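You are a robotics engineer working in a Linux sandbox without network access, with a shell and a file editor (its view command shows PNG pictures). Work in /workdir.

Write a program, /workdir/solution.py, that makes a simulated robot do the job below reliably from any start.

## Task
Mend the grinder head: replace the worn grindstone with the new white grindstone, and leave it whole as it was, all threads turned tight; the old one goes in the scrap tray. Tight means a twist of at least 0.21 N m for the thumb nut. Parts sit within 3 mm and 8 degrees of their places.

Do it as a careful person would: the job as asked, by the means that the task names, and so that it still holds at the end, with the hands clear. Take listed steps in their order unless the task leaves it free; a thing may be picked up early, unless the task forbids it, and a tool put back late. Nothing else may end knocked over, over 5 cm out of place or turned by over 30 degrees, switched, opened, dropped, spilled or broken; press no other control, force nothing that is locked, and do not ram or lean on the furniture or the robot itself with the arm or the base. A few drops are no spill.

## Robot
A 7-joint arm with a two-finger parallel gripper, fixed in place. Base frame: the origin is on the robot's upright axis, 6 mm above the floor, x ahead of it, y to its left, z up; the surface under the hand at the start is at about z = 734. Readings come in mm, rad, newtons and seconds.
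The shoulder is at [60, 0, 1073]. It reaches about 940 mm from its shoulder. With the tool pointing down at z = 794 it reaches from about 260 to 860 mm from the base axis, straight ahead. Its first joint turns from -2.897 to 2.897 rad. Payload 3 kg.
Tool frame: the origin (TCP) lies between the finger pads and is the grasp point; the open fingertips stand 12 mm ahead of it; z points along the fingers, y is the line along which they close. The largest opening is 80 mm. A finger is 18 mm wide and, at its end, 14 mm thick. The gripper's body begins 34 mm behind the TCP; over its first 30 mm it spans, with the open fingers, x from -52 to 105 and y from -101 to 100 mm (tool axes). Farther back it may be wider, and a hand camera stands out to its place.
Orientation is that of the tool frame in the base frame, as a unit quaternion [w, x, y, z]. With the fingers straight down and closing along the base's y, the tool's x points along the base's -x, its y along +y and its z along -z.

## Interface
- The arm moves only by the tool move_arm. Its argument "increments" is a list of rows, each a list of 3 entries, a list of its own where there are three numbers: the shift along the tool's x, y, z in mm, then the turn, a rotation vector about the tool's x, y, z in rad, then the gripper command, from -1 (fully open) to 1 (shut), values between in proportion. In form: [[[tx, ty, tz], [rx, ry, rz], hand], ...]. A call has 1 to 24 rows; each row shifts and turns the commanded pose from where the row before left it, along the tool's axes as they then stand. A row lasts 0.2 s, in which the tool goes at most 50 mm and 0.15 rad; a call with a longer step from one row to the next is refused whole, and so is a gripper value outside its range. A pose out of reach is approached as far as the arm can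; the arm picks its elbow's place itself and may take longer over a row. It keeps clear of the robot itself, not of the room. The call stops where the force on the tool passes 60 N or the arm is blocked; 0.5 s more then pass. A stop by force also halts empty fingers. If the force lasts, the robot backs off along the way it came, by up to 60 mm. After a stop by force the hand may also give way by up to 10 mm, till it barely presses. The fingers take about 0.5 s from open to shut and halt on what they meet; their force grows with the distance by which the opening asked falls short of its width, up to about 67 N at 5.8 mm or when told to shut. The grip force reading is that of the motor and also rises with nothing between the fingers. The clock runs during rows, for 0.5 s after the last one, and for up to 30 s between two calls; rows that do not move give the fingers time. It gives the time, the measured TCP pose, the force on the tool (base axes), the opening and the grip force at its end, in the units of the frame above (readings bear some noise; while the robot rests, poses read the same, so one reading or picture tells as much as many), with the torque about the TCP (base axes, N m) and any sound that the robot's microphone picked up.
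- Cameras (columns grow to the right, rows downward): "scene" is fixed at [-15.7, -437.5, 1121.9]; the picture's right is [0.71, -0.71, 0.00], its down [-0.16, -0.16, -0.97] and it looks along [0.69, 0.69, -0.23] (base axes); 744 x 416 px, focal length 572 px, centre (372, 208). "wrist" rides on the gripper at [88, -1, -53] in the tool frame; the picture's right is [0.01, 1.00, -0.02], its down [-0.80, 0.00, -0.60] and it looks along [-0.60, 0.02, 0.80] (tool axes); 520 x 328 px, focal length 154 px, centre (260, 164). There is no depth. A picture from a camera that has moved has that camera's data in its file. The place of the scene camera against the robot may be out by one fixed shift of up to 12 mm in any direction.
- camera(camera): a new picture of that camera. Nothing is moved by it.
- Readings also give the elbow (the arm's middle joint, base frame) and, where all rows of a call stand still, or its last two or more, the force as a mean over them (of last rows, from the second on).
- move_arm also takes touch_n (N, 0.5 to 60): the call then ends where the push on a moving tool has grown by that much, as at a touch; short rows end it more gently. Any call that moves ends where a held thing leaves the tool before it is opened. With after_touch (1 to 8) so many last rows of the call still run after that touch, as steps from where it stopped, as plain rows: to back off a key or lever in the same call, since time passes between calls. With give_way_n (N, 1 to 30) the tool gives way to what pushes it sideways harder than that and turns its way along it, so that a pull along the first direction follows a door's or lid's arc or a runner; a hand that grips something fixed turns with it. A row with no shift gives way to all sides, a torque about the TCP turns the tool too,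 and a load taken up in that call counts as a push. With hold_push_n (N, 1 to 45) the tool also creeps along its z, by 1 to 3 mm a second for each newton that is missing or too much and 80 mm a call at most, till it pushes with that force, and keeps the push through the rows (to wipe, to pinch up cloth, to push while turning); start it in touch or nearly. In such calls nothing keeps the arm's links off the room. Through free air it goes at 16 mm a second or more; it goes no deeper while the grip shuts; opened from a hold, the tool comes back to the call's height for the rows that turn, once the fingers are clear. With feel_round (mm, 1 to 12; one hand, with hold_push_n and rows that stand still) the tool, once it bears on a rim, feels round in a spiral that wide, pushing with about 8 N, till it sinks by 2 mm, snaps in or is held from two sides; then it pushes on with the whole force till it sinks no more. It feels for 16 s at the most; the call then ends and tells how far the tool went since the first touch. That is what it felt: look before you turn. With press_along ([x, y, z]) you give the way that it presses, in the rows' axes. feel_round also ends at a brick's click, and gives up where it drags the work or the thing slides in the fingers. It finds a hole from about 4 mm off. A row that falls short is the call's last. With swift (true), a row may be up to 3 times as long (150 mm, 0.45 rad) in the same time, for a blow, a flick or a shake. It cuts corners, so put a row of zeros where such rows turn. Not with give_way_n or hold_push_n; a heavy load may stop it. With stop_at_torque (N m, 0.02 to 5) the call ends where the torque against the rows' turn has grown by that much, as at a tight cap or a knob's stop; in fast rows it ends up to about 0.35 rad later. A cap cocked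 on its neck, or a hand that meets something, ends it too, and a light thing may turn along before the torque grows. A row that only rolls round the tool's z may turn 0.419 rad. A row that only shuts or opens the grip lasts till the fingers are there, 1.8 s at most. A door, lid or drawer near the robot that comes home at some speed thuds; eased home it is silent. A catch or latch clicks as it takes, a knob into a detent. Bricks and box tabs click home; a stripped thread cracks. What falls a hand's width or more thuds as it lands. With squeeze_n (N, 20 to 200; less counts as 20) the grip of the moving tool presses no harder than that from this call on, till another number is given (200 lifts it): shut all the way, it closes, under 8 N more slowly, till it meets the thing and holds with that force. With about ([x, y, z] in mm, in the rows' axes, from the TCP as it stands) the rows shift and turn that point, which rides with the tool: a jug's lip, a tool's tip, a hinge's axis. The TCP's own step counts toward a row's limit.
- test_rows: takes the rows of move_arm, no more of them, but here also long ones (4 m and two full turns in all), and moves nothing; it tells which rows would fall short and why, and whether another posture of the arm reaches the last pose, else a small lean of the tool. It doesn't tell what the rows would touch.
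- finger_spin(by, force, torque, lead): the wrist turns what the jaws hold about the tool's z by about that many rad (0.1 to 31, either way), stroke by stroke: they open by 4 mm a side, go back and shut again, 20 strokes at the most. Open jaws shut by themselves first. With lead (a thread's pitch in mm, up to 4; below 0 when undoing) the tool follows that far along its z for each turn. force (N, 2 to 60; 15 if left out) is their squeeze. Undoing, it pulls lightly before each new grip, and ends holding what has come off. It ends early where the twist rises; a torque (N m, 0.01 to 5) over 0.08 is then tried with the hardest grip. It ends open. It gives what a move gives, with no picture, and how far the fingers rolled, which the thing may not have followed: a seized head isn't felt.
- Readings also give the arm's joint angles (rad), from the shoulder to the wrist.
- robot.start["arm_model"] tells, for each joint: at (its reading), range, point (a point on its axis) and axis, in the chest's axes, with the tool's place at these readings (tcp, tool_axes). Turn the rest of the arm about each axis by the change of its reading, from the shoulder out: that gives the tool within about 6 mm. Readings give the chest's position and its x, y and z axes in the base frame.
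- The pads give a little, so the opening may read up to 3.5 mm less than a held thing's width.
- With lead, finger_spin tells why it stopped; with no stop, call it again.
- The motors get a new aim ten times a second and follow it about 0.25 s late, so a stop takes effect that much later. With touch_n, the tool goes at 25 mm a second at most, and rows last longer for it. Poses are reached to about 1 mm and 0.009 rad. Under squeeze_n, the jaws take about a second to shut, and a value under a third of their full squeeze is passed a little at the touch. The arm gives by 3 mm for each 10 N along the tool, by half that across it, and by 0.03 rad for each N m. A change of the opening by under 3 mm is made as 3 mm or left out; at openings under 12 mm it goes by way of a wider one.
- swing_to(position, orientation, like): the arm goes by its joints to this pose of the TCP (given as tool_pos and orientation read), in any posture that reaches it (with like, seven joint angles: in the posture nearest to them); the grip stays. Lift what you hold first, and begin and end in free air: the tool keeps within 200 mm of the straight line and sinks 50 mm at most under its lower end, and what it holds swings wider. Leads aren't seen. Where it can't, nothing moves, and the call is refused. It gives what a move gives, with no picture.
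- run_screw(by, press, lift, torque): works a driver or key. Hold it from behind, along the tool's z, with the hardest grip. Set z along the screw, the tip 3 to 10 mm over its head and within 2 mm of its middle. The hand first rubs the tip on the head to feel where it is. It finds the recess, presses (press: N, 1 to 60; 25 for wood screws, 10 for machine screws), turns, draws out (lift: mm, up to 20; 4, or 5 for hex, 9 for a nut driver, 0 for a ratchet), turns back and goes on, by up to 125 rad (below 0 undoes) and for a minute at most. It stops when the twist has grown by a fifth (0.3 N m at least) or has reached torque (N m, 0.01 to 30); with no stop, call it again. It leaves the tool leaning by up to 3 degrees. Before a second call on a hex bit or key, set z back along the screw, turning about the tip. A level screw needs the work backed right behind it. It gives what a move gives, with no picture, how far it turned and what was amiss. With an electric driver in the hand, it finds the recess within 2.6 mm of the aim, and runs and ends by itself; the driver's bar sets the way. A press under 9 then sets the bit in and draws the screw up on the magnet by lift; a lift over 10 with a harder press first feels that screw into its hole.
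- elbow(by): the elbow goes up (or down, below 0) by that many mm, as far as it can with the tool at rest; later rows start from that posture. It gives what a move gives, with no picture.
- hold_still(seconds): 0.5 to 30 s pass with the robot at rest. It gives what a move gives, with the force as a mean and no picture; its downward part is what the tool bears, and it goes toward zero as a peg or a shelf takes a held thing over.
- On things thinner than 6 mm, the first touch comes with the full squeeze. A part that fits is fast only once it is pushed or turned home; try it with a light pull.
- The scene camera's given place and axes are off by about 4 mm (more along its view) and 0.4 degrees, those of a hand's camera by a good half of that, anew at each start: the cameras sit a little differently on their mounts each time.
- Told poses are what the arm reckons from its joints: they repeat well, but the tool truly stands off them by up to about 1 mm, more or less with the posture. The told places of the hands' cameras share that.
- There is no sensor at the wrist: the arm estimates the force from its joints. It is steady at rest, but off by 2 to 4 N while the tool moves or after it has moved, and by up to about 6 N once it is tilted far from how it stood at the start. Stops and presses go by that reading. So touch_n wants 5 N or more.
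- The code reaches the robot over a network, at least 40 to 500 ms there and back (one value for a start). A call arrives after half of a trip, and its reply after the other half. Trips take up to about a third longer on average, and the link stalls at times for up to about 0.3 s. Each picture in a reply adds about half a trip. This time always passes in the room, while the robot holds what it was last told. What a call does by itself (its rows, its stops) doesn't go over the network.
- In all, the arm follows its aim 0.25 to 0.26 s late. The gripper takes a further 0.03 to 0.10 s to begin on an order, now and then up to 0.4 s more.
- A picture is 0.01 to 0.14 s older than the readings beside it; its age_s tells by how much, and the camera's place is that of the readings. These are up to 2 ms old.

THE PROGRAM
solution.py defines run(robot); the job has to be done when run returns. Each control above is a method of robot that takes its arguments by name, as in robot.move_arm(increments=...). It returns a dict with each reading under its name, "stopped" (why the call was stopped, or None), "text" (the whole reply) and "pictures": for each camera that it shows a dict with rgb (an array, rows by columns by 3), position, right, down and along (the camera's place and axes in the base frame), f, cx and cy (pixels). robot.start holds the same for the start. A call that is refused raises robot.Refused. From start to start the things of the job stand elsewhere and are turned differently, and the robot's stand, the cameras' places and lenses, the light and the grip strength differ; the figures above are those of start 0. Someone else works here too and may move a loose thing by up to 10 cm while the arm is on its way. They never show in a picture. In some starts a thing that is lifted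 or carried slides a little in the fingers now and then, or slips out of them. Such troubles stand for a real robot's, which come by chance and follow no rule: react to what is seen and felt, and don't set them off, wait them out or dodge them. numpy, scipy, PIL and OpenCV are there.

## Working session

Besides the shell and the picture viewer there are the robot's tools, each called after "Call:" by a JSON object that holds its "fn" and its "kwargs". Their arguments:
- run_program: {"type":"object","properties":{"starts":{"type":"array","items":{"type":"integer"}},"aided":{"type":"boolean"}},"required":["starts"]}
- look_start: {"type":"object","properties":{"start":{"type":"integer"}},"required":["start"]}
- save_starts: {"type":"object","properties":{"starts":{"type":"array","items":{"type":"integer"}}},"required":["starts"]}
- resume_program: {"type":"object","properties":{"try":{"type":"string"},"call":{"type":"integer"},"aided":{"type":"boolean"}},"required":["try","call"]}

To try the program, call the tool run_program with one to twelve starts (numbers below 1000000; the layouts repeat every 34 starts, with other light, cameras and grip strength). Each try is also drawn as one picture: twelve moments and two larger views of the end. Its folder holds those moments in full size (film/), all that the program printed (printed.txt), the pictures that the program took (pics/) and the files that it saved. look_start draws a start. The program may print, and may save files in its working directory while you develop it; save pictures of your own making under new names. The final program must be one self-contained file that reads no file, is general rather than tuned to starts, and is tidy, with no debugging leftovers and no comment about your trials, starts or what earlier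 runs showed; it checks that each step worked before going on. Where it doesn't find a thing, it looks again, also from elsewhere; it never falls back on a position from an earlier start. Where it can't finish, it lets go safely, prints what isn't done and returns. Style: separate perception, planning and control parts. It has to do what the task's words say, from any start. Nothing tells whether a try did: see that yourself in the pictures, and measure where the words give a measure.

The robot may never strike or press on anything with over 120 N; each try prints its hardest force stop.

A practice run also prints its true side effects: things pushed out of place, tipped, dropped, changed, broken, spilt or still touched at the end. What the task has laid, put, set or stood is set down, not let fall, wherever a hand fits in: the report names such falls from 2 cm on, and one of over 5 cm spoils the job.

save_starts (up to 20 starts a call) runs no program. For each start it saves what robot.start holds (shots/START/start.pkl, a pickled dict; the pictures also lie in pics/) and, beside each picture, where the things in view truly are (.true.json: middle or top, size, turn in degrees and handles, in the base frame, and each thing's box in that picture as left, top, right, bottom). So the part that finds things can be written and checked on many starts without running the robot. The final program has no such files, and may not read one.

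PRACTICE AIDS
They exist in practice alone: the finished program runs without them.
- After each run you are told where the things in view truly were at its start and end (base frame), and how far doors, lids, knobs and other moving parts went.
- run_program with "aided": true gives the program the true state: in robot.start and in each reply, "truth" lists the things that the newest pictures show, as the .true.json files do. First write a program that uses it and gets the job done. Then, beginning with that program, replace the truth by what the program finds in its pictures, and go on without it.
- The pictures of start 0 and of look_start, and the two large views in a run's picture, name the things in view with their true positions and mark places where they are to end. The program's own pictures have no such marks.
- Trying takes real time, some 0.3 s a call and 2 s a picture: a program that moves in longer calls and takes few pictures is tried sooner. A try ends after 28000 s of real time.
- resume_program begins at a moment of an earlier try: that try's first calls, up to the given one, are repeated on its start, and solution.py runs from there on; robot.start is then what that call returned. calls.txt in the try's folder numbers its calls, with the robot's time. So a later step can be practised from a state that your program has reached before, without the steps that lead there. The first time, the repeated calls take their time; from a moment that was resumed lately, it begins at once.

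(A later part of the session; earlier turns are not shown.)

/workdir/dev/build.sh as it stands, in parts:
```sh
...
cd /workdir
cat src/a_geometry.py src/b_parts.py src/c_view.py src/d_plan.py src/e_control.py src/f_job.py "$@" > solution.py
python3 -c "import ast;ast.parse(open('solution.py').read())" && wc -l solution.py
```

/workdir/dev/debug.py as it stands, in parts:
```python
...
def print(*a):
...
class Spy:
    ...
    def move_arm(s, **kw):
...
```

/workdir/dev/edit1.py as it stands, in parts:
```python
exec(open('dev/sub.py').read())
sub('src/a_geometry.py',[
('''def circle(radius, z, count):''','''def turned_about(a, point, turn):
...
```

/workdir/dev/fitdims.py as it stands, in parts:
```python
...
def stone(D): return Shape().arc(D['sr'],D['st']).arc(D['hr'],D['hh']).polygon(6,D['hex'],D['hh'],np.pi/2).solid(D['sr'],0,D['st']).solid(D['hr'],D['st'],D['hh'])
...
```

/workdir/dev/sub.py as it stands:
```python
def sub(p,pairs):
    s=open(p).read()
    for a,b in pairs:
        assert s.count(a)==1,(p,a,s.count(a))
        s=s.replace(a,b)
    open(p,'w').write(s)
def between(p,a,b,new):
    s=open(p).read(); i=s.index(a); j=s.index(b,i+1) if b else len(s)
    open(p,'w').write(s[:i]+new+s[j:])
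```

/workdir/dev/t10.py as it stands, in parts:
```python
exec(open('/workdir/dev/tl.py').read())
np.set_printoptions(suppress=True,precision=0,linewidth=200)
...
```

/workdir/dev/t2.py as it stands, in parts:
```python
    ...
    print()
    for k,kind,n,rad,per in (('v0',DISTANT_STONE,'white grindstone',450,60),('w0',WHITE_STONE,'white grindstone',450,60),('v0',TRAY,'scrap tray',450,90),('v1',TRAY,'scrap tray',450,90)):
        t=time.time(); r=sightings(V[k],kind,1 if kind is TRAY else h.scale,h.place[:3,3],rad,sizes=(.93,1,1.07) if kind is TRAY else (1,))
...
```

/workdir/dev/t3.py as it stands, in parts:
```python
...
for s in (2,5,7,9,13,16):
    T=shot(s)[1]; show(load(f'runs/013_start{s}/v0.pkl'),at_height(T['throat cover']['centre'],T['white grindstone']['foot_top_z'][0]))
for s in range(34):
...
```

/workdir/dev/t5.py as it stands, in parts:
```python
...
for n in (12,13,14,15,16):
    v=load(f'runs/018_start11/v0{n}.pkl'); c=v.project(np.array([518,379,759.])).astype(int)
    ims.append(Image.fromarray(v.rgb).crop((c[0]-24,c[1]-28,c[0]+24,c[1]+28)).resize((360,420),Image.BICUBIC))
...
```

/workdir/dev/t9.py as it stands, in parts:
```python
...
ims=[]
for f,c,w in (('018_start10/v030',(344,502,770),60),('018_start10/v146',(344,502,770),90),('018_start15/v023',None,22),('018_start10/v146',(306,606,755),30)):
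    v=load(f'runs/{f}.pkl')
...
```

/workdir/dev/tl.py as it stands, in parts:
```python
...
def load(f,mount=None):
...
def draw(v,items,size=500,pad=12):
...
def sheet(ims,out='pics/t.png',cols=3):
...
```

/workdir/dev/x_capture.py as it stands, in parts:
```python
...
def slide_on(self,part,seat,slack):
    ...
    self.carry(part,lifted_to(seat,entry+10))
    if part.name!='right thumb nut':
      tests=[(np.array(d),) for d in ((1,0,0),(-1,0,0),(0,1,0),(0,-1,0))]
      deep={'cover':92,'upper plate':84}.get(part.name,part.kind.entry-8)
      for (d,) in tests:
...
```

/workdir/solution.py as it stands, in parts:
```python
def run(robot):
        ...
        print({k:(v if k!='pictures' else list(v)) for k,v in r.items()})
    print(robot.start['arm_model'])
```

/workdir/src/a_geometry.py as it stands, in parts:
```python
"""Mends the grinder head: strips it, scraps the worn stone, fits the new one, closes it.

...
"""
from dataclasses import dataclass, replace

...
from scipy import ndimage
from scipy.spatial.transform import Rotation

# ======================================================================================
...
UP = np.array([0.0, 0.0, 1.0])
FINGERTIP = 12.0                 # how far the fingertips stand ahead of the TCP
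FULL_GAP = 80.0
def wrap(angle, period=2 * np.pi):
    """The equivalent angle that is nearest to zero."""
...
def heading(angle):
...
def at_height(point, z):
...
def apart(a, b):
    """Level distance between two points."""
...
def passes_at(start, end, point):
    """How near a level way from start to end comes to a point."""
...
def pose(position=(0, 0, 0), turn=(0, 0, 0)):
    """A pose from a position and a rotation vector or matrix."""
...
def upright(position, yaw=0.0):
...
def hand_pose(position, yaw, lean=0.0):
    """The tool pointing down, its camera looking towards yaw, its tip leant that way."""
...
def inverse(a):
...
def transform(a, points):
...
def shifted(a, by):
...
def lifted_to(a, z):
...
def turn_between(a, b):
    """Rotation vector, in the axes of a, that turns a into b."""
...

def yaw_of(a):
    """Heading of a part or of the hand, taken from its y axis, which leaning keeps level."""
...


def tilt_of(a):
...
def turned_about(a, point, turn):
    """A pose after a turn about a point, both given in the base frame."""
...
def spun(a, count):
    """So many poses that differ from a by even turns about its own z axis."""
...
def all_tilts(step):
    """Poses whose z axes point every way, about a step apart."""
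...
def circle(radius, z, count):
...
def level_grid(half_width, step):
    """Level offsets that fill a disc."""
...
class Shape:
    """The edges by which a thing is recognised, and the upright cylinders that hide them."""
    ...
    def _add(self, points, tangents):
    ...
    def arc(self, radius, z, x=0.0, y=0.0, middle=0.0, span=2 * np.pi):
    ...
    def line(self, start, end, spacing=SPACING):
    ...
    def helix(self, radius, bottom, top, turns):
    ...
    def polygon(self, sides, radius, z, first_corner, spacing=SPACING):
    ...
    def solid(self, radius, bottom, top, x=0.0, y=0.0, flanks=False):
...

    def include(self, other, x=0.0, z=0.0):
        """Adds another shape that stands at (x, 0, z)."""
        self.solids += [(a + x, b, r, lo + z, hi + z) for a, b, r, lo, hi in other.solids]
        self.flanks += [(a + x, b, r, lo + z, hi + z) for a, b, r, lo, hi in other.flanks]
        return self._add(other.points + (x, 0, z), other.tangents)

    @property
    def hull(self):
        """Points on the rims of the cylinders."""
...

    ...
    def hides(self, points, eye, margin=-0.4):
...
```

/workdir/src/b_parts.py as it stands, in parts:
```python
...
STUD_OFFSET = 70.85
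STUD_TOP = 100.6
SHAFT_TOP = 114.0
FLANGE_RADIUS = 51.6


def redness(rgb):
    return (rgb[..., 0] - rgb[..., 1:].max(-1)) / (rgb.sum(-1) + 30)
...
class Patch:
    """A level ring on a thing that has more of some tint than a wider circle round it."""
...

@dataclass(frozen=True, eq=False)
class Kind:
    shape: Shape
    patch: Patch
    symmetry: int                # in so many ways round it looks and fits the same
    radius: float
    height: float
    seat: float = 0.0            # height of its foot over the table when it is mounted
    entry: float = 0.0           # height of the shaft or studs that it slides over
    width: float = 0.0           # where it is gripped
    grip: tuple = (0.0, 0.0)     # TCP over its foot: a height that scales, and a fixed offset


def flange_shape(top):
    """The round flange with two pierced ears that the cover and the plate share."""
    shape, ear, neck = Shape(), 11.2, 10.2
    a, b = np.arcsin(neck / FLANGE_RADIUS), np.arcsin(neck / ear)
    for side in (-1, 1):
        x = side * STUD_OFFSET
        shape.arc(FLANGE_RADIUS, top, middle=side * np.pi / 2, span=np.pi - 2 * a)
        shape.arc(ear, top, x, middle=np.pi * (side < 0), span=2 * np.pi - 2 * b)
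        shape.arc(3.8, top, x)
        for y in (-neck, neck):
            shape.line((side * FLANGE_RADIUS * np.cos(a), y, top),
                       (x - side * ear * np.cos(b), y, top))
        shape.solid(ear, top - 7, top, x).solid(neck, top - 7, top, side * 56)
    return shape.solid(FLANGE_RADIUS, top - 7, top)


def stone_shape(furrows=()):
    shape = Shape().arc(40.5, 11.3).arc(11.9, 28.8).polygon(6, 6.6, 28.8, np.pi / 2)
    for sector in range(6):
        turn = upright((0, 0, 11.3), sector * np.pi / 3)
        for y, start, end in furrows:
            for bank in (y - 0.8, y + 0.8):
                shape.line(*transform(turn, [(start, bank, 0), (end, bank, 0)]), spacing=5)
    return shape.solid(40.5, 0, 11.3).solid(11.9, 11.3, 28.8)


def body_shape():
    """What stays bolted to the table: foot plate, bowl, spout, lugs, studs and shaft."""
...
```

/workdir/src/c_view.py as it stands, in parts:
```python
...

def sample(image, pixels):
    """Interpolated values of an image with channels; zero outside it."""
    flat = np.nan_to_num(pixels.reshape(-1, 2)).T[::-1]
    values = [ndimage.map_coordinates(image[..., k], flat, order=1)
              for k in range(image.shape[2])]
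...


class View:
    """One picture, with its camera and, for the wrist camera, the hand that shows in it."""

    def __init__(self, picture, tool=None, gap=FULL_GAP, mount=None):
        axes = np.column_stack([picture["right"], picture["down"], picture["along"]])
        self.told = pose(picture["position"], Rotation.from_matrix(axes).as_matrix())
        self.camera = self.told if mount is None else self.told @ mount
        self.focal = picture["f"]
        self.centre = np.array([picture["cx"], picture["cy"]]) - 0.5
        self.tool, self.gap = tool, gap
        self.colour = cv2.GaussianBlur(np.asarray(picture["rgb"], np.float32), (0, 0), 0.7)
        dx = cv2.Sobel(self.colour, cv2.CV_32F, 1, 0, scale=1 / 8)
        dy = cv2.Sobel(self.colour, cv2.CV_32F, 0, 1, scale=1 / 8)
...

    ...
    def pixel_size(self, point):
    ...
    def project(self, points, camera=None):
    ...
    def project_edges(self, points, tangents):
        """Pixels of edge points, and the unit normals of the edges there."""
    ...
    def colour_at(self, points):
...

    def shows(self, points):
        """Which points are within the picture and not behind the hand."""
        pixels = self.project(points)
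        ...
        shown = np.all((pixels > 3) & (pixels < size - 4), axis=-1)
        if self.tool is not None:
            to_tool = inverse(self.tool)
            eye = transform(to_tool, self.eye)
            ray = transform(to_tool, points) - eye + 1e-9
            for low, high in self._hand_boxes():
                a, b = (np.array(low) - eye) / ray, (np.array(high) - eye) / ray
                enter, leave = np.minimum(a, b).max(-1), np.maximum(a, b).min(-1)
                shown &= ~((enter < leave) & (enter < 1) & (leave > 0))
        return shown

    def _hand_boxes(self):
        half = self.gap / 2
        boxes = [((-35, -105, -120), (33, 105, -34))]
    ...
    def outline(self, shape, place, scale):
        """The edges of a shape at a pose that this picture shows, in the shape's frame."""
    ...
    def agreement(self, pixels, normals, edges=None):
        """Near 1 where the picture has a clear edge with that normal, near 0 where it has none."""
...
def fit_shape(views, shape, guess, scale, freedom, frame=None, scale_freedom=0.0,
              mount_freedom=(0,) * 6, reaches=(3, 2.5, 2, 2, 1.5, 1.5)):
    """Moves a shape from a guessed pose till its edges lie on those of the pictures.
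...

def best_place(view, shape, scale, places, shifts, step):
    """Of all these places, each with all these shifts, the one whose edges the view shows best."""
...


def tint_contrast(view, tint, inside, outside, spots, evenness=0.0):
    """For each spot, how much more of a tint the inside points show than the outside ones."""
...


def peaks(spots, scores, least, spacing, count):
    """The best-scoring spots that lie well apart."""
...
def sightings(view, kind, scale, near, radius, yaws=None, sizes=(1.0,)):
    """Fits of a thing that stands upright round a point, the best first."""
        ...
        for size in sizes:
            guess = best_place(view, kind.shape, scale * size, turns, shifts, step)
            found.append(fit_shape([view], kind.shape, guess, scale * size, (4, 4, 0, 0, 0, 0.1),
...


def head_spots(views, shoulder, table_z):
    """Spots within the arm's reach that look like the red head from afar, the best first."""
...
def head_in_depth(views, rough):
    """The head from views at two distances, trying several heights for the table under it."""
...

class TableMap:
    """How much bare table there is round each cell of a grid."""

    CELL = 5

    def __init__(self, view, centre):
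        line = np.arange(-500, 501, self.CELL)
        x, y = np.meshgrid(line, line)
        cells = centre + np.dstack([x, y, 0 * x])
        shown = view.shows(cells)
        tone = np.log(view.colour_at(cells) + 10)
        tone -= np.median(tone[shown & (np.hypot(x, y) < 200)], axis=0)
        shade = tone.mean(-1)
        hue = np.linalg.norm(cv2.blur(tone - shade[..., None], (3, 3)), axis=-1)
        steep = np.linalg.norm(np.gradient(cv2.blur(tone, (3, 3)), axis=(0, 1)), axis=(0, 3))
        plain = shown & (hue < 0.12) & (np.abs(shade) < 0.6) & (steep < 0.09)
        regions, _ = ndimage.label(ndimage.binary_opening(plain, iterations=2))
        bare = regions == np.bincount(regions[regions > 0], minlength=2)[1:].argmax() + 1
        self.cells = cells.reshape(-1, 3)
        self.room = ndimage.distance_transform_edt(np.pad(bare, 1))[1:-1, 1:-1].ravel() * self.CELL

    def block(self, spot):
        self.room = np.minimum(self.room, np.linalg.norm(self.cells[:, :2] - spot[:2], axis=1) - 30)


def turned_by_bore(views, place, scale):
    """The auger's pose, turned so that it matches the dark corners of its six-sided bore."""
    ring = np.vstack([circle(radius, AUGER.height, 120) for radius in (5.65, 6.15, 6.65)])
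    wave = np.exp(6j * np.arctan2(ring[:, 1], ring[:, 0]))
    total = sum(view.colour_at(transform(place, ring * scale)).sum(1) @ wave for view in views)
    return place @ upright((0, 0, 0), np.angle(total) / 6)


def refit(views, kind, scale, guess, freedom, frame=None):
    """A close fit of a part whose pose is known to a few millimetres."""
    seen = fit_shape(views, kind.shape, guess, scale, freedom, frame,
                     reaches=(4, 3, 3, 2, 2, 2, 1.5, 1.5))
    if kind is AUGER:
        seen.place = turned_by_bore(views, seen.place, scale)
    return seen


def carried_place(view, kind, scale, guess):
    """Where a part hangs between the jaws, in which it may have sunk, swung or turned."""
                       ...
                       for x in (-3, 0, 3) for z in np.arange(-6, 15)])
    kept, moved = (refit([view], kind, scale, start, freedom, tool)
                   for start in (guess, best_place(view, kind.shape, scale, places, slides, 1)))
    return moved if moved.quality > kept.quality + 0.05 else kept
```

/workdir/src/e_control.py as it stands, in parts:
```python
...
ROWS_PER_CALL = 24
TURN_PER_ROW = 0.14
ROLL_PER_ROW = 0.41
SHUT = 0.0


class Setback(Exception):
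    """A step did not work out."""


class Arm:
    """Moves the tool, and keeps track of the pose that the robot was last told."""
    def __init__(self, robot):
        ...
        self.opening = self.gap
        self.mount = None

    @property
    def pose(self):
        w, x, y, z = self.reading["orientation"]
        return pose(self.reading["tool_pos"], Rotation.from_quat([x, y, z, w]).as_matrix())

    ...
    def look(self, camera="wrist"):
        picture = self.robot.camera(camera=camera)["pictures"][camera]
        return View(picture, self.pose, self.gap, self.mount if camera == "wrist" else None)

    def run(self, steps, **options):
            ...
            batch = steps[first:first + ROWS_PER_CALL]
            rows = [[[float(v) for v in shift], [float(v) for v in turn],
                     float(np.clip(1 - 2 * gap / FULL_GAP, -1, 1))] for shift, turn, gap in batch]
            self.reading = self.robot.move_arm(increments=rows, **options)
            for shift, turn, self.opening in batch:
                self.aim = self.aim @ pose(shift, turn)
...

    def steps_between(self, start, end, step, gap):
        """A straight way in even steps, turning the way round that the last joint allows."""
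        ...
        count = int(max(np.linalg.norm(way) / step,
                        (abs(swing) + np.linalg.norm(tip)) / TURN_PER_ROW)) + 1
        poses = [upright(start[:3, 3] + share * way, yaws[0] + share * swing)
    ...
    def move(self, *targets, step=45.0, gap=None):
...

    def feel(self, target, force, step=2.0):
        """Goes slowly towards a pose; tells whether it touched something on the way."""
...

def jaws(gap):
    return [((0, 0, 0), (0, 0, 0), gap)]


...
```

View /workdir/pics/t.png

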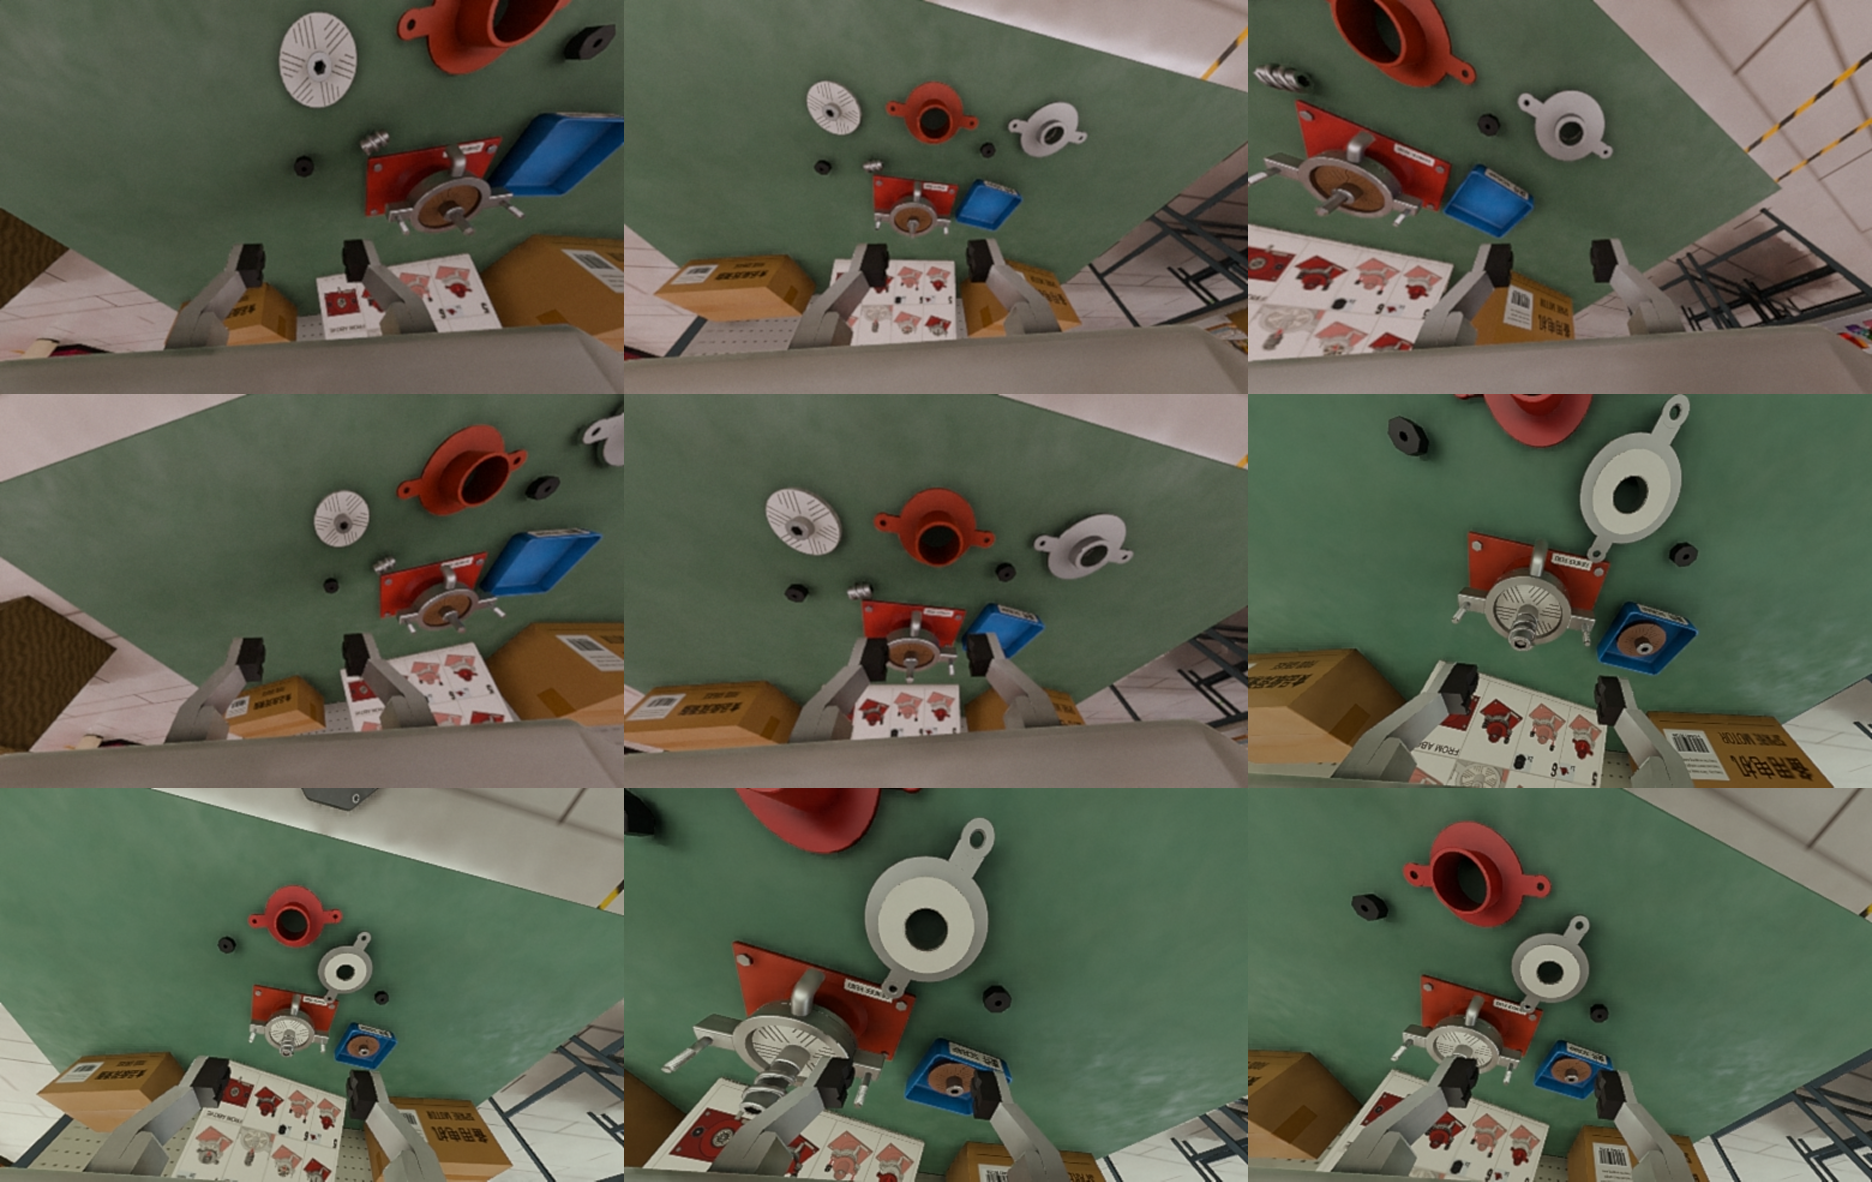

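```bash
cd /workdir && cat > dev/edit2.py <<'E'
exec(open('dev/sub.py').read())
between('src/b_parts.py','@dataclass(frozen=True, eq=False)\nclass Kind:',None,'''@dataclass(frozen=True, eq=False)
class Handle:
    """Where a part that has fallen over can be gripped; the jaws close along the y of a pose."""
    poses: list
    width: float
    hinges: bool = False         # the part swivels easily in such a grip


@dataclass(frozen=True, eq=False)
class Kind:
    shape: Shape                 # what shows of it when it stands upright
    patch: Patch
    symmetry: int                # in so many ways round it looks and fits the same
    radius: float
    height: float
    seat: float = 0.0            # height of its foot over the table when it is mounted
    entry: float = 0.0           # height of the shaft or studs that it slides over
    width: float = 0.0           # where it is gripped
    grip: tuple = (0.0, 0.0)     # TCP over its foot: a height that scales, and a fixed offset
    underside: Shape = Shape()   # what else shows when it lies in some other way
    handles: tuple = ()
    reversible: bool = False     # it is the same from either end


def flange_outline(z):
    """The edge of the round flange with two pierced ears that the cover and the plate share."""
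    shape = Shape()
    a, b = np.arcsin(EAR_NECK / FLANGE_RADIUS), np.arcsin(EAR_NECK / EAR_RADIUS)
    for side in (-1, 1):
        x = side * STUD_OFFSET
        shape.arc(FLANGE_RADIUS, z, middle=side * np.pi / 2, span=np.pi - 2 * a)
        shape.arc(EAR_RADIUS, z, x, middle=np.pi * (side < 0), span=2 * np.pi - 2 * b)
        shape.arc(3.8, z, x)
        for y in (-EAR_NECK, EAR_NECK):
            shape.line((side * FLANGE_RADIUS * np.cos(a), y, z),
                       (x - side * EAR_RADIUS * np.cos(b), y, z))
    return shape


def flange_shape(top):
    shape = flange_outline(top).solid(FLANGE_RADIUS, top - 7, top)
    for side in (-1, 1):
        shape.solid(EAR_RADIUS, top - 7, top, side * STUD_OFFSET)
        shape.solid(EAR_NECK, top - 7, top, side * 56)
    return shape


def ears(z):
    return Handle([pose((side * STUD_OFFSET, 0, z)) for side in (-1, 1)], 2 * EAR_RADIUS, True)


def rim(radius, z, thickness):
    pinch = pose((radius, 0, z), (np.pi / 2, 0, 0))
    return Handle([turn @ pinch for turn in spun(np.eye(4), 24)], thickness)


def stone_shape(furrows=()):
    shape = Shape().arc(40.5, 11.3).arc(11.9, 28.8).polygon(6, 6.6, 28.8, np.pi / 2)
    for turn in spun(pose((0, 0, 11.3)), 6):
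        for y, start, end in furrows:
            for bank in (y - 0.8, y + 0.8):
                shape.line(*transform(turn, [(start, bank, 0), (end, bank, 0)]), spacing=5)
    return shape.solid(40.5, 0, 11.3).solid(11.9, 11.3, 28.8)


def body_shape():
    """What stays bolted to the table: foot plate, bowl, spout, lugs, studs and shaft."""
    shape = Shape()
    corners = [(95.3 * x, 61.3 * y, 6.7) for x, y in ((1, 1), (-1, 1), (-1, -1), (1, -1))]
    for k in range(4):
        shape.line(corners[k - 1], corners[k])
    shape.solid(40, 0, 44).solid(FLANGE_RADIUS, 44, 70.7).solid(6, 70.7, SHAFT_TOP)
    shape.solid(9, 28, 66, y=-80).solid(9, 48, 66, y=-62)
    for side in (-1, 1):
        shape.solid(14, 56, 70.7, side * 72).solid(12, 56, 70.7, side * 56)
        shape.solid(3.7, 70.7, STUD_TOP, side * STUD_OFFSET)
    return shape


COVER = Kind(
    flange_shape(7.3).arc(28.2, 49.7).arc(24.7, 49.7).solid(28.2, 7.3, 49.7, flanks=True),
    Patch(red, 30, 46, 90, 7.3), symmetry=2, radius=82, height=49.7,
    seat=78.4, entry=SHAFT_TOP + 3, width=56.3, grip=(49.7, -14),
    underside=flange_outline(0).arc(24.7, 0), handles=(ears(3.7),))
PLATE = Kind(
    flange_shape(12.7).arc(24.3, 30).arc(17.6, 30).solid(24.3, 12.7, 30).solid(40, 0, 5.7),
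    Patch(dark, 0, 14, 21, 30), symmetry=2, radius=82, height=30,
    seat=65.7, entry=SHAFT_TOP + 3, width=47.6, grip=(12.7, 14),
    underside=flange_outline(5.7).arc(40, 0).arc(17.6, 0), handles=(ears(9.2),))
AUGER = Kind(
    Shape().polygon(6, 6.7, 34.6, np.pi / 2, 1).arc(9.8, 34.6).arc(9.8, 0)
    .solid(9.8, 0, 34.6).solid(13.5, 4, 30.6),
    Patch(dark, 0, 4.5, 8.7, 34.6), symmetry=6, radius=14, height=34.6,
    seat=82.3, entry=SHAFT_TOP, width=28.3, grip=(34.6, -9),
    underside=Shape().polygon(6, 6.7, 0, np.pi / 2, 1).helix(14, 3, 31.6, 2.5), reversible=True)
WHITE_STONE = Kind(
    stone_shape([(0, 14, 38.6), (5.8, 15.7, 38.2), (11.6, 19, 36.5), (17.4, 22.7, 33.9)]),
    Patch(bright, 20, 36, 56, 11.3), symmetry=6, radius=40.5, height=28.8,
    seat=53.7, entry=SHAFT_TOP, width=24.1, grip=(60.3, -32),
    underside=Shape().arc(40.5, 0).polygon(6, 6.6, 0, np.pi / 2, 1), handles=(rim(37, 5.6, 11.3),))
DISTANT_STONE = replace(WHITE_STONE, shape=stone_shape())
WORN_STONE = replace(DISTANT_STONE, patch=Patch(dark, 0, 4.5, 9.3, 28.8))
NUT = Kind(
    Shape().polygon(8, 14.5, 21.2, 0).polygon(8, 14.5, 7, 0).arc(3.3, 21.2)
    .solid(13.8, 7, 21.2).solid(9, 0, 7),
    Patch(dark, 0, 12, 32, 14), symmetry=8, radius=15, height=21.2,
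    seat=85.7, entry=STUD_TOP, width=28.8, grip=(21.2, -6),
    underside=Shape().arc(9, 0).arc(3.3, 0).solid(9, 0, 7, flanks=True))
TRAY = Kind(
    Shape().polygon(4, 90, 30, np.pi / 4).polygon(4, 86, 1, np.pi / 4),
    Patch(blue, 20, 52, 105, 18), symmetry=4, radius=92, height=32)

BODY = body_shape()
HEAD = Kind(
    body_shape().include(COVER.shape, z=COVER.seat)
    .solid(15, 86, 110, STUD_OFFSET).solid(15, 86, 110, -STUD_OFFSET),
    Patch(red, 30, 46, 135, COVER.seat + 7), symmetry=1, radius=100,
    height=COVER.seat + COVER.height)


''')
sub('src/b_parts.py',[('FLANGE_RADIUS = 51.6\n','FLANGE_RADIUS = 51.6\nEAR_RADIUS = 11.2\nEAR_NECK = 10.2\n')])
sub('src/a_geometry.py',[('''    def include(self, other, x=0.0, z=0.0):
        """Adds another shape that stands at (x, 0, z)."""
        self.solids += [(a + x, b, r, lo + z, hi + z) for a, b, r, lo, hi in other.solids]
        self.flanks += [(a + x, b, r, lo + z, hi + z) for a, b, r, lo, hi in other.flanks]
        return self._add(other.points + (x, 0, z), other.tangents)
''','''    def include(self, other, z=0.0):
        """Adds another shape that stands at a height."""
        self.solids += [(x, y, r, low + z, high + z) for x, y, r, low, high in other.solids]
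        self.flanks += [(x, y, r, low + z, high + z) for x, y, r, low, high in other.flanks]
        return self._add(other.points + z * UP, other.tangents)
''')])
sub('src/c_view.py',[
('''        self.tool, self.gap = tool, gap
''','''        self.tool, self.gap = tool, gap
        self.screens = []        # shape, pose and scale of things that may hide others
'''),
('''    def shows(self, points):
        """Which points are within the picture and not behind the hand."""''','''    def shows(self, points, margin=-1.0):
        """Which points are within the picture and behind neither the hand nor a screen."""'''),
('''                shown &= ~((enter < leave) & (enter < 1) & (leave > 0))
''','''                shown &= ~((enter < leave) & (enter < 1) & (leave > 0))
        for shape, place, scale in self.screens:
            local, eye = (transform(inverse(place), p) / scale for p in (points, self.eye))
            shown &= ~shape.hides(local.reshape(-1, 3), eye, margin).reshape(shown.shape)
'''),
('guess = best_place(view, kind.shape, scale * size, turns, shifts, step)','guess = best_places([view], kind.shape, scale * size, turns, shifts, step)[0]'),
('''    kept, moved = (refit([view], kind, scale, start, freedom, tool)
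                   for start in (guess, best_place(view, kind.shape, scale, places, slides, 1)))''',
'''    slid = best_places([view], kind.shape, scale, places, slides, 1)[0]
    kept, moved = (refit([view], kind, scale, start, freedom, tool) for start in (guess, slid))'''),
])
between('src/c_view.py','def best_place(','def tint_contrast','''def best_places(views, shape, scale, places, shifts, step):
    """Each place after the shift at which the views show its edges best; the best come first."""
    maps = [cv2.GaussianBlur(view.edges, (0, 0),
                             max(0.7, 0.5 * step / view.pixel_size(places[0][:3, 3])))
            for view in views]
    ranking = []
    for place in places:
        scores, count = np.zeros(len(shifts)), 8
        for view, edges in zip(views, maps):
            points, tangents = view.outline(shape, place, scale)
            points = transform(place, points * scale)
            _, normals = view.project_edges(points, tangents @ place[:3, :3].T)
            scores += view.agreement(view.project(points + shifts[:, None]), normals, edges).sum(1)
            count += len(points)
        ranking.append((-scores.max() / count, shifted(place, shifts[scores.argmax()])))
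    return [place for _, place in sorted(ranking, key=lambda entry: entry[0])]


''')
open('src/c_view.py','a').write('''def rested(hull, place, floor):
    """A pose raised or lowered till the lowest point of a hull is on the floor."""
    return shifted(place, (floor - transform(place, hull)[:, 2].min()) * UP)


def fallen_place(views, kind, scale, spot, rises=(2,)):
    """The best fit of a part that lies in any way near a spot, at one of these heights over it."""
    shape = Shape().include(kind.shape).include(kind.underside)
    hull, middle = shape.hull * scale, pose(kind.height * scale / 2 * UP)
    step = min(4.0, kind.radius / 6)
    places = [rested(hull, pose(spot) @ tilt @ inverse(middle), spot[2]) for tilt in all_tilts(0.24)]
    shifts = np.vstack([level_grid(10 * step, step) + rise * UP for rise in rises])
    nudges = np.vstack([level_grid(1.5 * step, step / 2) + rise * UP for rise in (-3, 0, 3)])
    fits = []
    for rough in best_places(views, shape, scale, places, shifts, step)[:8]:
        turns = spun(rough, int(6 * kind.radius / step) // 2 | 1)
        guess = best_places(views, shape, scale, turns, nudges, step / 2)[0]
        fits.append(fit_shape(views, shape, guess, scale, (3, 3, 3, 0.15, 0.15, 0.15),
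                              guess @ middle, reaches=(4, 3, 3, 2, 2, 2, 1.5, 1.5)))
    return max(fits, key=lambda fit: fit.quality)


''')
E
python3 dev/edit2.py; tail -30 src/c_view.py | head -14
cat > dev/t11.py <<'E'
exec(open('/workdir/dev/tl.py').read())
np.set_printoptions(suppress=True,precision=2,linewidth=200)
ims=[]
for run,ks,kinds,spot in (('018_start11',(12,14,15,16),[AUGER,replace(AUGER,underside=Shape().polygon(6, 6.7, 0, np.pi / 2, 1).helix(14, 3, 31.6, -2.5))],(525,372)),('018_start10',(25,27,28),[PLATE],None)):
    vs=[load(f'runs/{run}/v{k:03d}.pkl') for k in ks]
    H=vs[0].d['things'][-1]
    if spot is None: spot=np.array([t for t in vs[0].truth if t['name'].startswith('upper')][0]['centre'][:2])+(15,10)
    print([ (t['name'],t['centre'],t['tilt']) for t in vs[0].truth if t['name'][:4] in('uppe','feed')])
    for kind in kinds:
        t0=time.time(); f=fallen_place(vs,kind,H['scale'],at_height(spot,H['place'][2,3]))
        print(run,round(f.quality,2),transform(f.place,kind.height/2*UP*f.scale),np.degrees(tilt_of(f.place)),time.time()-t0)
        S=Shape().include(kind.shape).include(kind.underside)
        ims+=[draw(v,[(S,f.place,f.scale)],400) for v in vs]
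sheet(ims,cols=4)
E
python3 dev/t11.py
```

```text
              for swing in np.linspace(-0.24, 0.24, 9) for turn in np.union1d(-turns, turns)]
    slides = np.array([x * tool[:3, 0] + z * tool[:3, 2]
                       for x in (-3, 0, 3) for z in np.arange(-6, 15)])
    slid = best_places([view], kind.shape, scale, places, slides, 1)[0]
    kept, moved = (refit([view], kind, scale, start, freedom, tool) for start in (guess, slid))
    return moved if moved.quality > kept.quality + 0.05 else kept


def rested(hull, place, floor):
    """A pose raised or lowered till the lowest point of a hull is on the floor."""
    return shifted(place, (floor - transform(place, hull)[:, 2].min()) * UP)


def fallen_place(views, kind, scale, spot, rises=(2,)):
[('feed auger', [518.0, 379.0, 759.0], 90), ('upper grinding plate', [215.0, 551.0, 759.0], 0)]
018_start11 0.27 [511.87 375.81 759.41] 120.69692489543975 2.680076837539673
018_start11 0.3 [502.6  363.44 768.28] 50.24928292102724 2.595989227294922
[('feed auger', [504.0, 554.0, 845.0], 0), ('upper grinding plate', [344.0, 502.0, 760.0], 180)]
018_start10 0.7 [343.52 501.69 760.11] 178.73433151459062 10.071874141693115
```

View /workdir/pics/t.png

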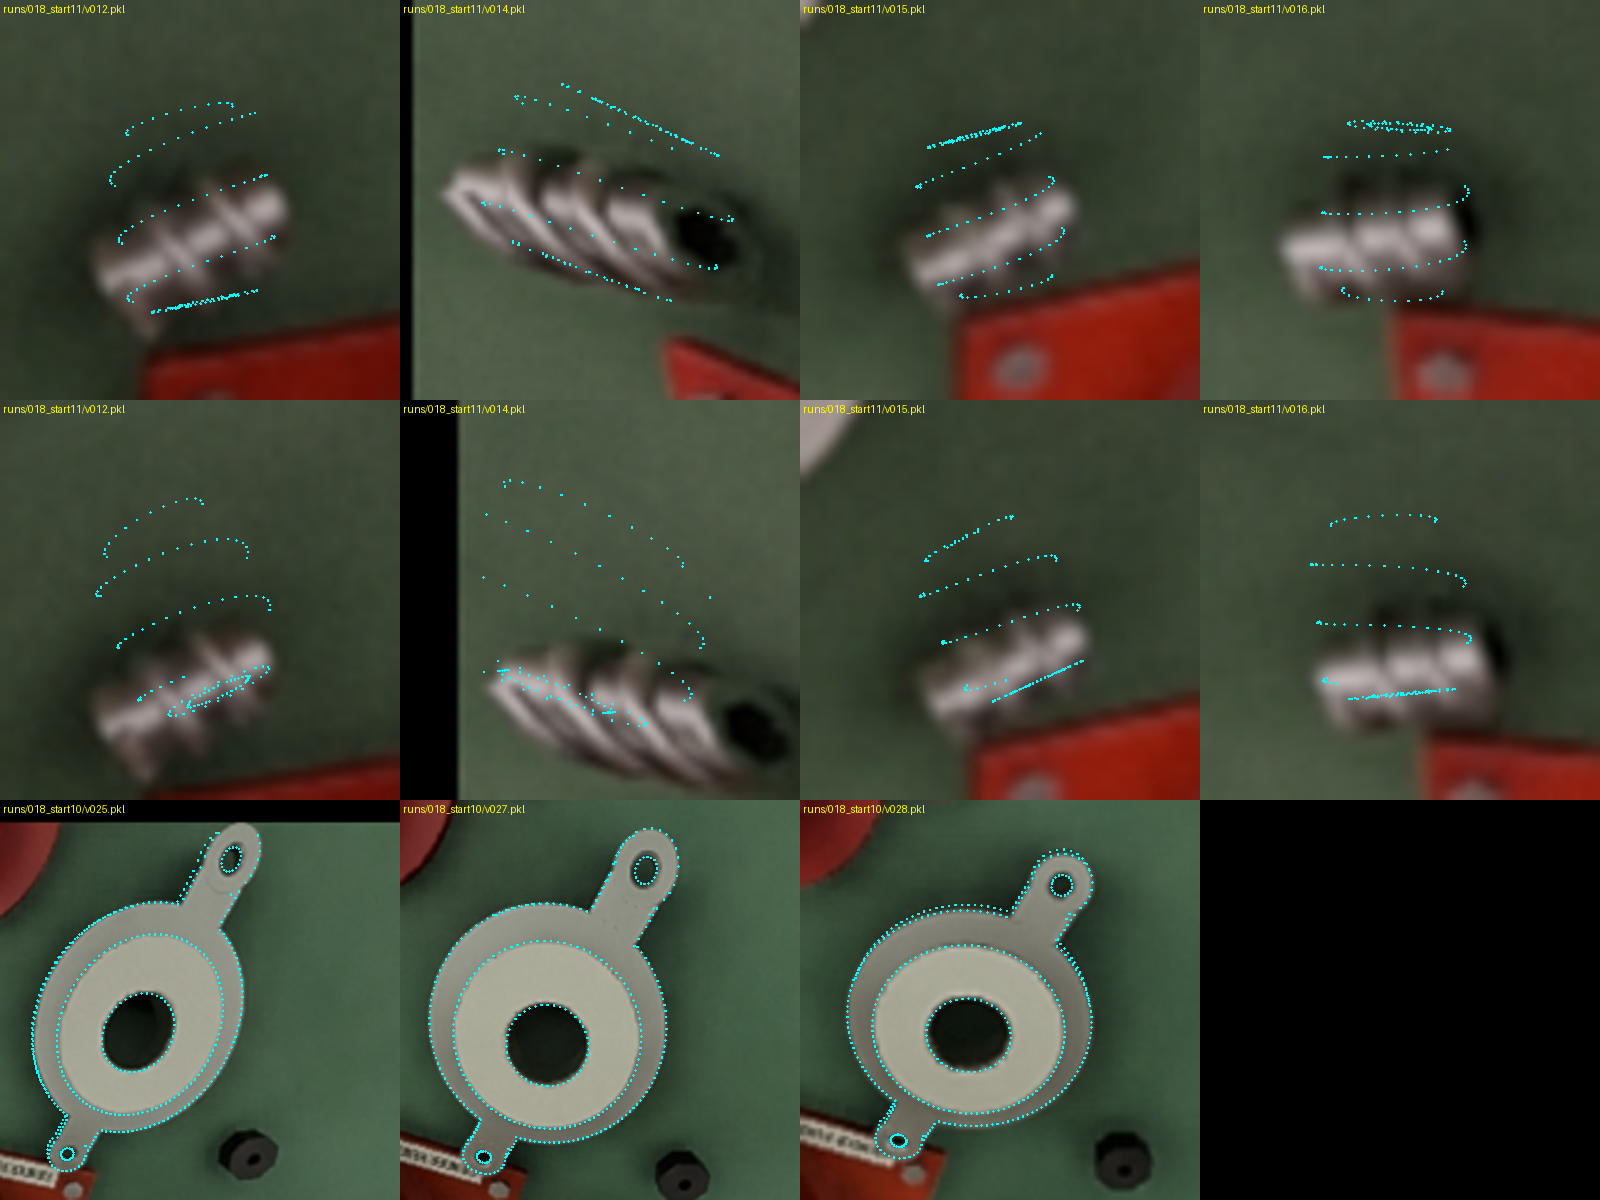

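```bash
cd /workdir && cat > dev/edit3.py <<'E'
exec(open('dev/sub.py').read())
between('src/c_view.py','class TableMap:','def turned_by_bore','''class TableMap:
    """How much bare table there is round each cell of a grid."""

    CELL = 5

    def __init__(self, view, centre):
        line = np.arange(-500, 501, self.CELL)
        x, y = np.meshgrid(line, line)
        self.cells = centre + np.dstack([x, y, 0 * x])
        shown = view.shows(self.cells)
        tone = np.log(view.colour_at(self.cells) + 10)
        tone -= np.median(tone[shown & (np.hypot(x, y) < 200)], axis=0)
        shade = tone.mean(-1)
        hue = np.linalg.norm(cv2.blur(tone - shade[..., None], (3, 3)), axis=-1)
        steep = np.linalg.norm(np.gradient(cv2.blur(tone, (3, 3)), axis=(0, 1)), axis=(0, 3))
        plain = shown & (hue < 0.12) & (np.abs(shade) < 0.6) & (steep < 0.09)
        regions, _ = ndimage.label(ndimage.binary_opening(plain, iterations=2))
        bare = regions == np.bincount(regions[regions > 0], minlength=2)[1:].argmax() + 1
        self.room = ndimage.distance_transform_edt(np.pad(bare, 1))[1:-1, 1:-1] * self.CELL

    def distance(self, point):
        return np.linalg.norm(self.cells[..., :2] - point[:2], axis=-1)

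    def block(self, spot):
        self.room = np.minimum(self.room, self.distance(spot) - 30)

    def changed_spots(self, before, now, radius):
        """Where a thing of about this radius has come or gone between two like pictures."""
        cells = self.cells + 12 * UP
        shown = before.shows(cells) & now.shows(cells, margin=5)
        change = np.log(now.colour_at(cells) + 10) - np.log(before.colour_at(cells) + 10)
        change -= np.median(change[shown], axis=0)
        shade = change.mean(-1)
        hue = np.linalg.norm(change - shade[..., None], axis=-1)
        changed = (shown & ((hue > 0.15) | (np.abs(shade) > 0.45))).astype(np.float32)
        share = cv2.GaussianBlur(changed, (0, 0), 0.6 * min(radius, 50) / self.CELL)
        return peaks(self.cells.reshape(-1, 3), share.ravel(), 0.2, max(radius, 40), 12)


''')
E
python3 dev/edit3.py
cat > src/d_plan.py <<'E'
# ======================================================================================
# Planning
# ======================================================================================

@dataclass(eq=False)
class Thing:
    name: str
    kind: Kind
    scale: float
    place: np.ndarray            # where it was last seen or left
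    seat: np.ndarray = None      # where it belongs on the head
    mounted: bool = False
    held: np.ndarray = None      # its pose in the tool frame while it is gripped
    looks: np.ndarray = None     # the same, as the wrist camera alone made it out

    @property
    def spot(self):
        return self.place[:3, 3]

    @property
    def radius(self):
        return self.kind.radius * self.scale

    @property
    def height(self):
        return self.kind.height * self.scale

    @property
    def width(self):
        return self.kind.width * self.scale

    @property
    def hull(self):
        return self.kind.shape.hull * self.scale

    @property
    def open_gap(self):
        beside_throat = self.kind is NUT and self.mounted
        return min(FULL_GAP, self.width + (6.5 if beside_throat else 16))

    @property
    def handles(self):
        across = Handle(spun(pose(self.grip_point(np.eye(4)) / self.scale), 36)[:18], self.kind.width)
        return (across, *self.kind.handles)

    def middle(self, place):
        return transform(place, self.height / 2 * UP)

    def lowest(self, place):
        points = transform(place, self.hull)
        return points[points[:, 2].argmin()]

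    def grip_point(self, place, lean=0.0):
        height, offset = self.kind.grip
        return transform(place, (height * self.scale + offset + 4 * abs(lean)) * UP)

    def turned_like(self, place, yaw):
        """Of the poses that look the same as place, the one whose heading is nearest to yaw."""
        turn = yaw - yaw_of(place)
        return place @ upright((0, 0, 0), turn - wrap(turn, 2 * np.pi / self.kind.symmetry))

    def either_end_up(self, place):
        flipped = place @ pose(self.height * UP, (np.pi, 0, 0))
        return sorted([place, flipped], key=tilt_of) if self.kind.reversible else [place]


class Bench:
    """What is known of the table and of the things on it."""

    def __init__(self, head, overview):
        self.head, self.z = head, head.spot[2]
        self.square_yaw = yaw_of(head.place) + np.pi / 2      # the jaws close along the studs' line
        self.table = TableMap(overview, head.spot - 100 * heading(self.square_yaw))
        self.nuts = [self._part("left thumb nut", NUT, -STUD_OFFSET),
                     self._part("right thumb nut", NUT, STUD_OFFSET)]
        self.stack = [self._part("cover", COVER), self._part("upper plate", PLATE),
                      self._part("auger", AUGER)]
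        self.worn = self._part("worn grindstone", WORN_STONE)
        self.white = replace(self._part("white grindstone", WHITE_STONE), mounted=False)
        self.tray = Thing("scrap tray", TRAY, 1.0, head.place)
        self.things = [*self.nuts, *self.stack, self.worn, self.white, self.tray]

    def _part(self, name, kind, x=0.0):
        seat = self.head.place @ pose(np.array([x, 0, kind.seat]) * self.head.scale)
        return Thing(name, kind, self.head.scale, seat, seat, mounted=True)

    def ahead(self, points):
        """How far points lie in front of the head."""
        return -transform(inverse(self.head.place), points)[..., 1]

    def loose(self, but):
        return [thing for thing in self.things if thing is not but and not thing.mounted]

    def shapes(self, but):
        """Shape, pose and scale of the head's body and of all things but one."""
        return [(BODY, self.head.place, self.head.scale)] + [
            (thing.kind.shape, thing.place, thing.scale) for thing in self.things if thing is not but]

    def pillars(self, but):
        """The room that is taken, with whatever stands behind the head counted as tall."""
        cells = self.table.cells[::6, ::6]
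        behind = cells[(self.table.room[::6, ::6] <= 0) & (abs(self.ahead(cells) + 230) < 60)]
        return np.vstack([pillars_of(*one) for one in self.shapes(but)]
                         + [(x, y, 15, z, z + 200) for x, y, z in behind])

    def stands(self, part):
        return tilt_of(part.place) < 3 / part.radius and abs(part.spot[2] - self.z) < 3

    def in_tray(self, part):
        x, y, _ = transform(inverse(self.tray.place), part.middle(part.place))
        return max(abs(x), abs(y)) < 30 and part.lowest(part.place)[2] < self.z + 8


class Reach:
    """What the arm can get to, from its link lengths and the range of its last joint."""

    def __init__(self, start):
        model = start["arm_model"]
        shoulder, elbow, wrist = (np.array(model["point"][k]) for k in (0, 3, 4))
        self.shoulder = start["chest position"] + shoulder @ np.array(start["chest axes"])
        self.length = np.linalg.norm(elbow - shoulder) + np.linalg.norm(wrist - elbow)
        hand, axis = model["tcp"] - wrist, np.array(model["axis"][6])
        self.hand_length, self.hand_offset = abs(hand @ axis), np.linalg.norm(np.cross(hand, axis))
        self.mid_roll = -np.mean(model["range"][6])

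    def bearing(self, point):
        return float(np.arctan2(point[1] - self.shoulder[1], point[0] - self.shoulder[0]))

    def unwound_yaw(self, tool):
        """The hand's heading, counted so that the last joint stays within its range."""
        middle = self.bearing(tool[:3, 3]) + self.mid_roll
        return middle + wrap(yaw_of(tool) - middle)

    def allows(self, tool):
        way = tool[:3, 3] - self.hand_length * tool[:3, 2] - self.shoulder
        across = np.linalg.norm(np.cross(way, tool[:3, 2])) - self.hand_offset
        roll = wrap(yaw_of(tool) - self.bearing(tool[:3, 3]) - self.mid_roll)
        return np.hypot(way @ tool[:3, 2], across) < self.length - 10 and abs(roll) < 2.5

    def drawn_in(self, tool):
        """The pose moved towards the shoulder as far as it takes to reach it."""
        inward = -heading(self.bearing(tool[:3, 3]))
        poses = (shifted(tool, by * inward) for by in range(0, 300, 5))
        return next((candidate for candidate in poses if self.allows(candidate)), tool)


def pillars_of(shape, place, scale):
    """The room that an upright thing takes, as rows of x, y, radius, bottom and top."""
    posts = [(x, y, 2.0, z - 7, z) for x, y, z in shape.points[::4]]
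    rows = np.array(shape.solids + posts) * scale
    feet = transform(place, rows[:, :3] * (1, 1, 0))
    return np.column_stack([feet[:, :2], rows[:, 2], rows[:, 3:] + feet[:, 2:]])


def clearance(points, pillars):
    """The least distance from any of the points to any of the pillars."""
    beside = cdist(points[:, :2], pillars[:, :2]) - pillars[:, 2]
    z = points[:, 2:]
    return float(np.max([beside, z - pillars[:, 4], pillars[:, 3] - z], axis=0).min())


def body_points():
    """Points on the gripper's body, its camera and the wrist, in the tool frame."""
    profile = np.array([(-52, -120), (-52, -46), (-25, -34), (30, -34), (100, -54), (112, -80)])
    side = np.vstack([np.linspace(a, b, 7) for a, b in zip(profile, profile[1:])])
    return np.vstack([[(x, y, z) for x, z in side for y in np.linspace(-101, 101, 17)]]
                     + [circle(70, -z, 24) for z in range(120, 281, 20)])


BODY_POINTS = body_points()


def hand_points(tool, gap):
    profile = [(0, FINGERTIP), (7, FINGERTIP), (14, FINGERTIP), (0, 4), (0, -4), (16, -5),
               (0, -12), (25, -20)]
    fingers = [(x, side * (gap / 2 + y), z) for x in (-9, 0, 9) for side in (-1, 1) for y, z in profile]
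    return transform(tool, np.vstack([BODY_POINTS, fingers]))


def hand_bottom(tool, gap):
    return hand_points(tool, gap)[:, 2].min()


def lean_of(tool):
    return np.pi - tilt_of(tool)


def best_hand_pose(candidates, gap, pillars, reach, spot, yaw):
    """A reachable pose clear of the pillars, if possible upright, over spot and heading at yaw."""
    def merit(tool):
        return (min(clearance(hand_points(tool, gap), pillars), 14) - 15 * lean_of(tool)
                - 0.15 * apart(tool[:3, 3], spot) - 2 * abs(wrap(yaw_of(tool) - yaw)))
    reachable = list(filter(reach.allows, candidates))
    if not reachable:
        raise Setback("a place is out of the arm's reach")
    return max(reachable, key=merit)


def plan_grip(part, bench, reach, yaw, leans=(0, 0.2, 0.35)):
    """The hand's pose for gripping a part that stands on the table."""
    candidates = [hand_pose(part.grip_point(part.place, lean), yaw + turn, lean)
                  for turn in np.radians(np.arange(-180, 180, 15)) for lean in leans]
    return best_hand_pose(candidates, part.open_gap, bench.pillars(part), reach, part.spot, yaw)


def plan_release(part, place, ways, bench, reach, yaw):
    """Of so many ways round to bring a held part to a place, the one that suits the hand."""
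    candidates = [turned @ inverse(part.held) for turned in spun(place, ways)]
    return best_hand_pose(candidates, part.open_gap, bench.pillars(part), reach,
                          place[:3, 3], yaw) @ part.held


def plan_parking(part, bench, reach, elbowroom=0.0):
    """Bare table for a part: near the head, in easy reach, with room for the hand round it."""
    table = bench.table
    ahead, out = bench.ahead(table.cells), table.distance(reach.shoulder)
    fit = (table.distance(bench.head.spot) > 205 + elbowroom) & (ahead > 40 + 2 * elbowroom)
    fit &= (table.room > part.radius + 10) & (out > 330) & (out < reach.length)
    if not fit.any():
        raise Setback(f"there is no room for the {part.name}")
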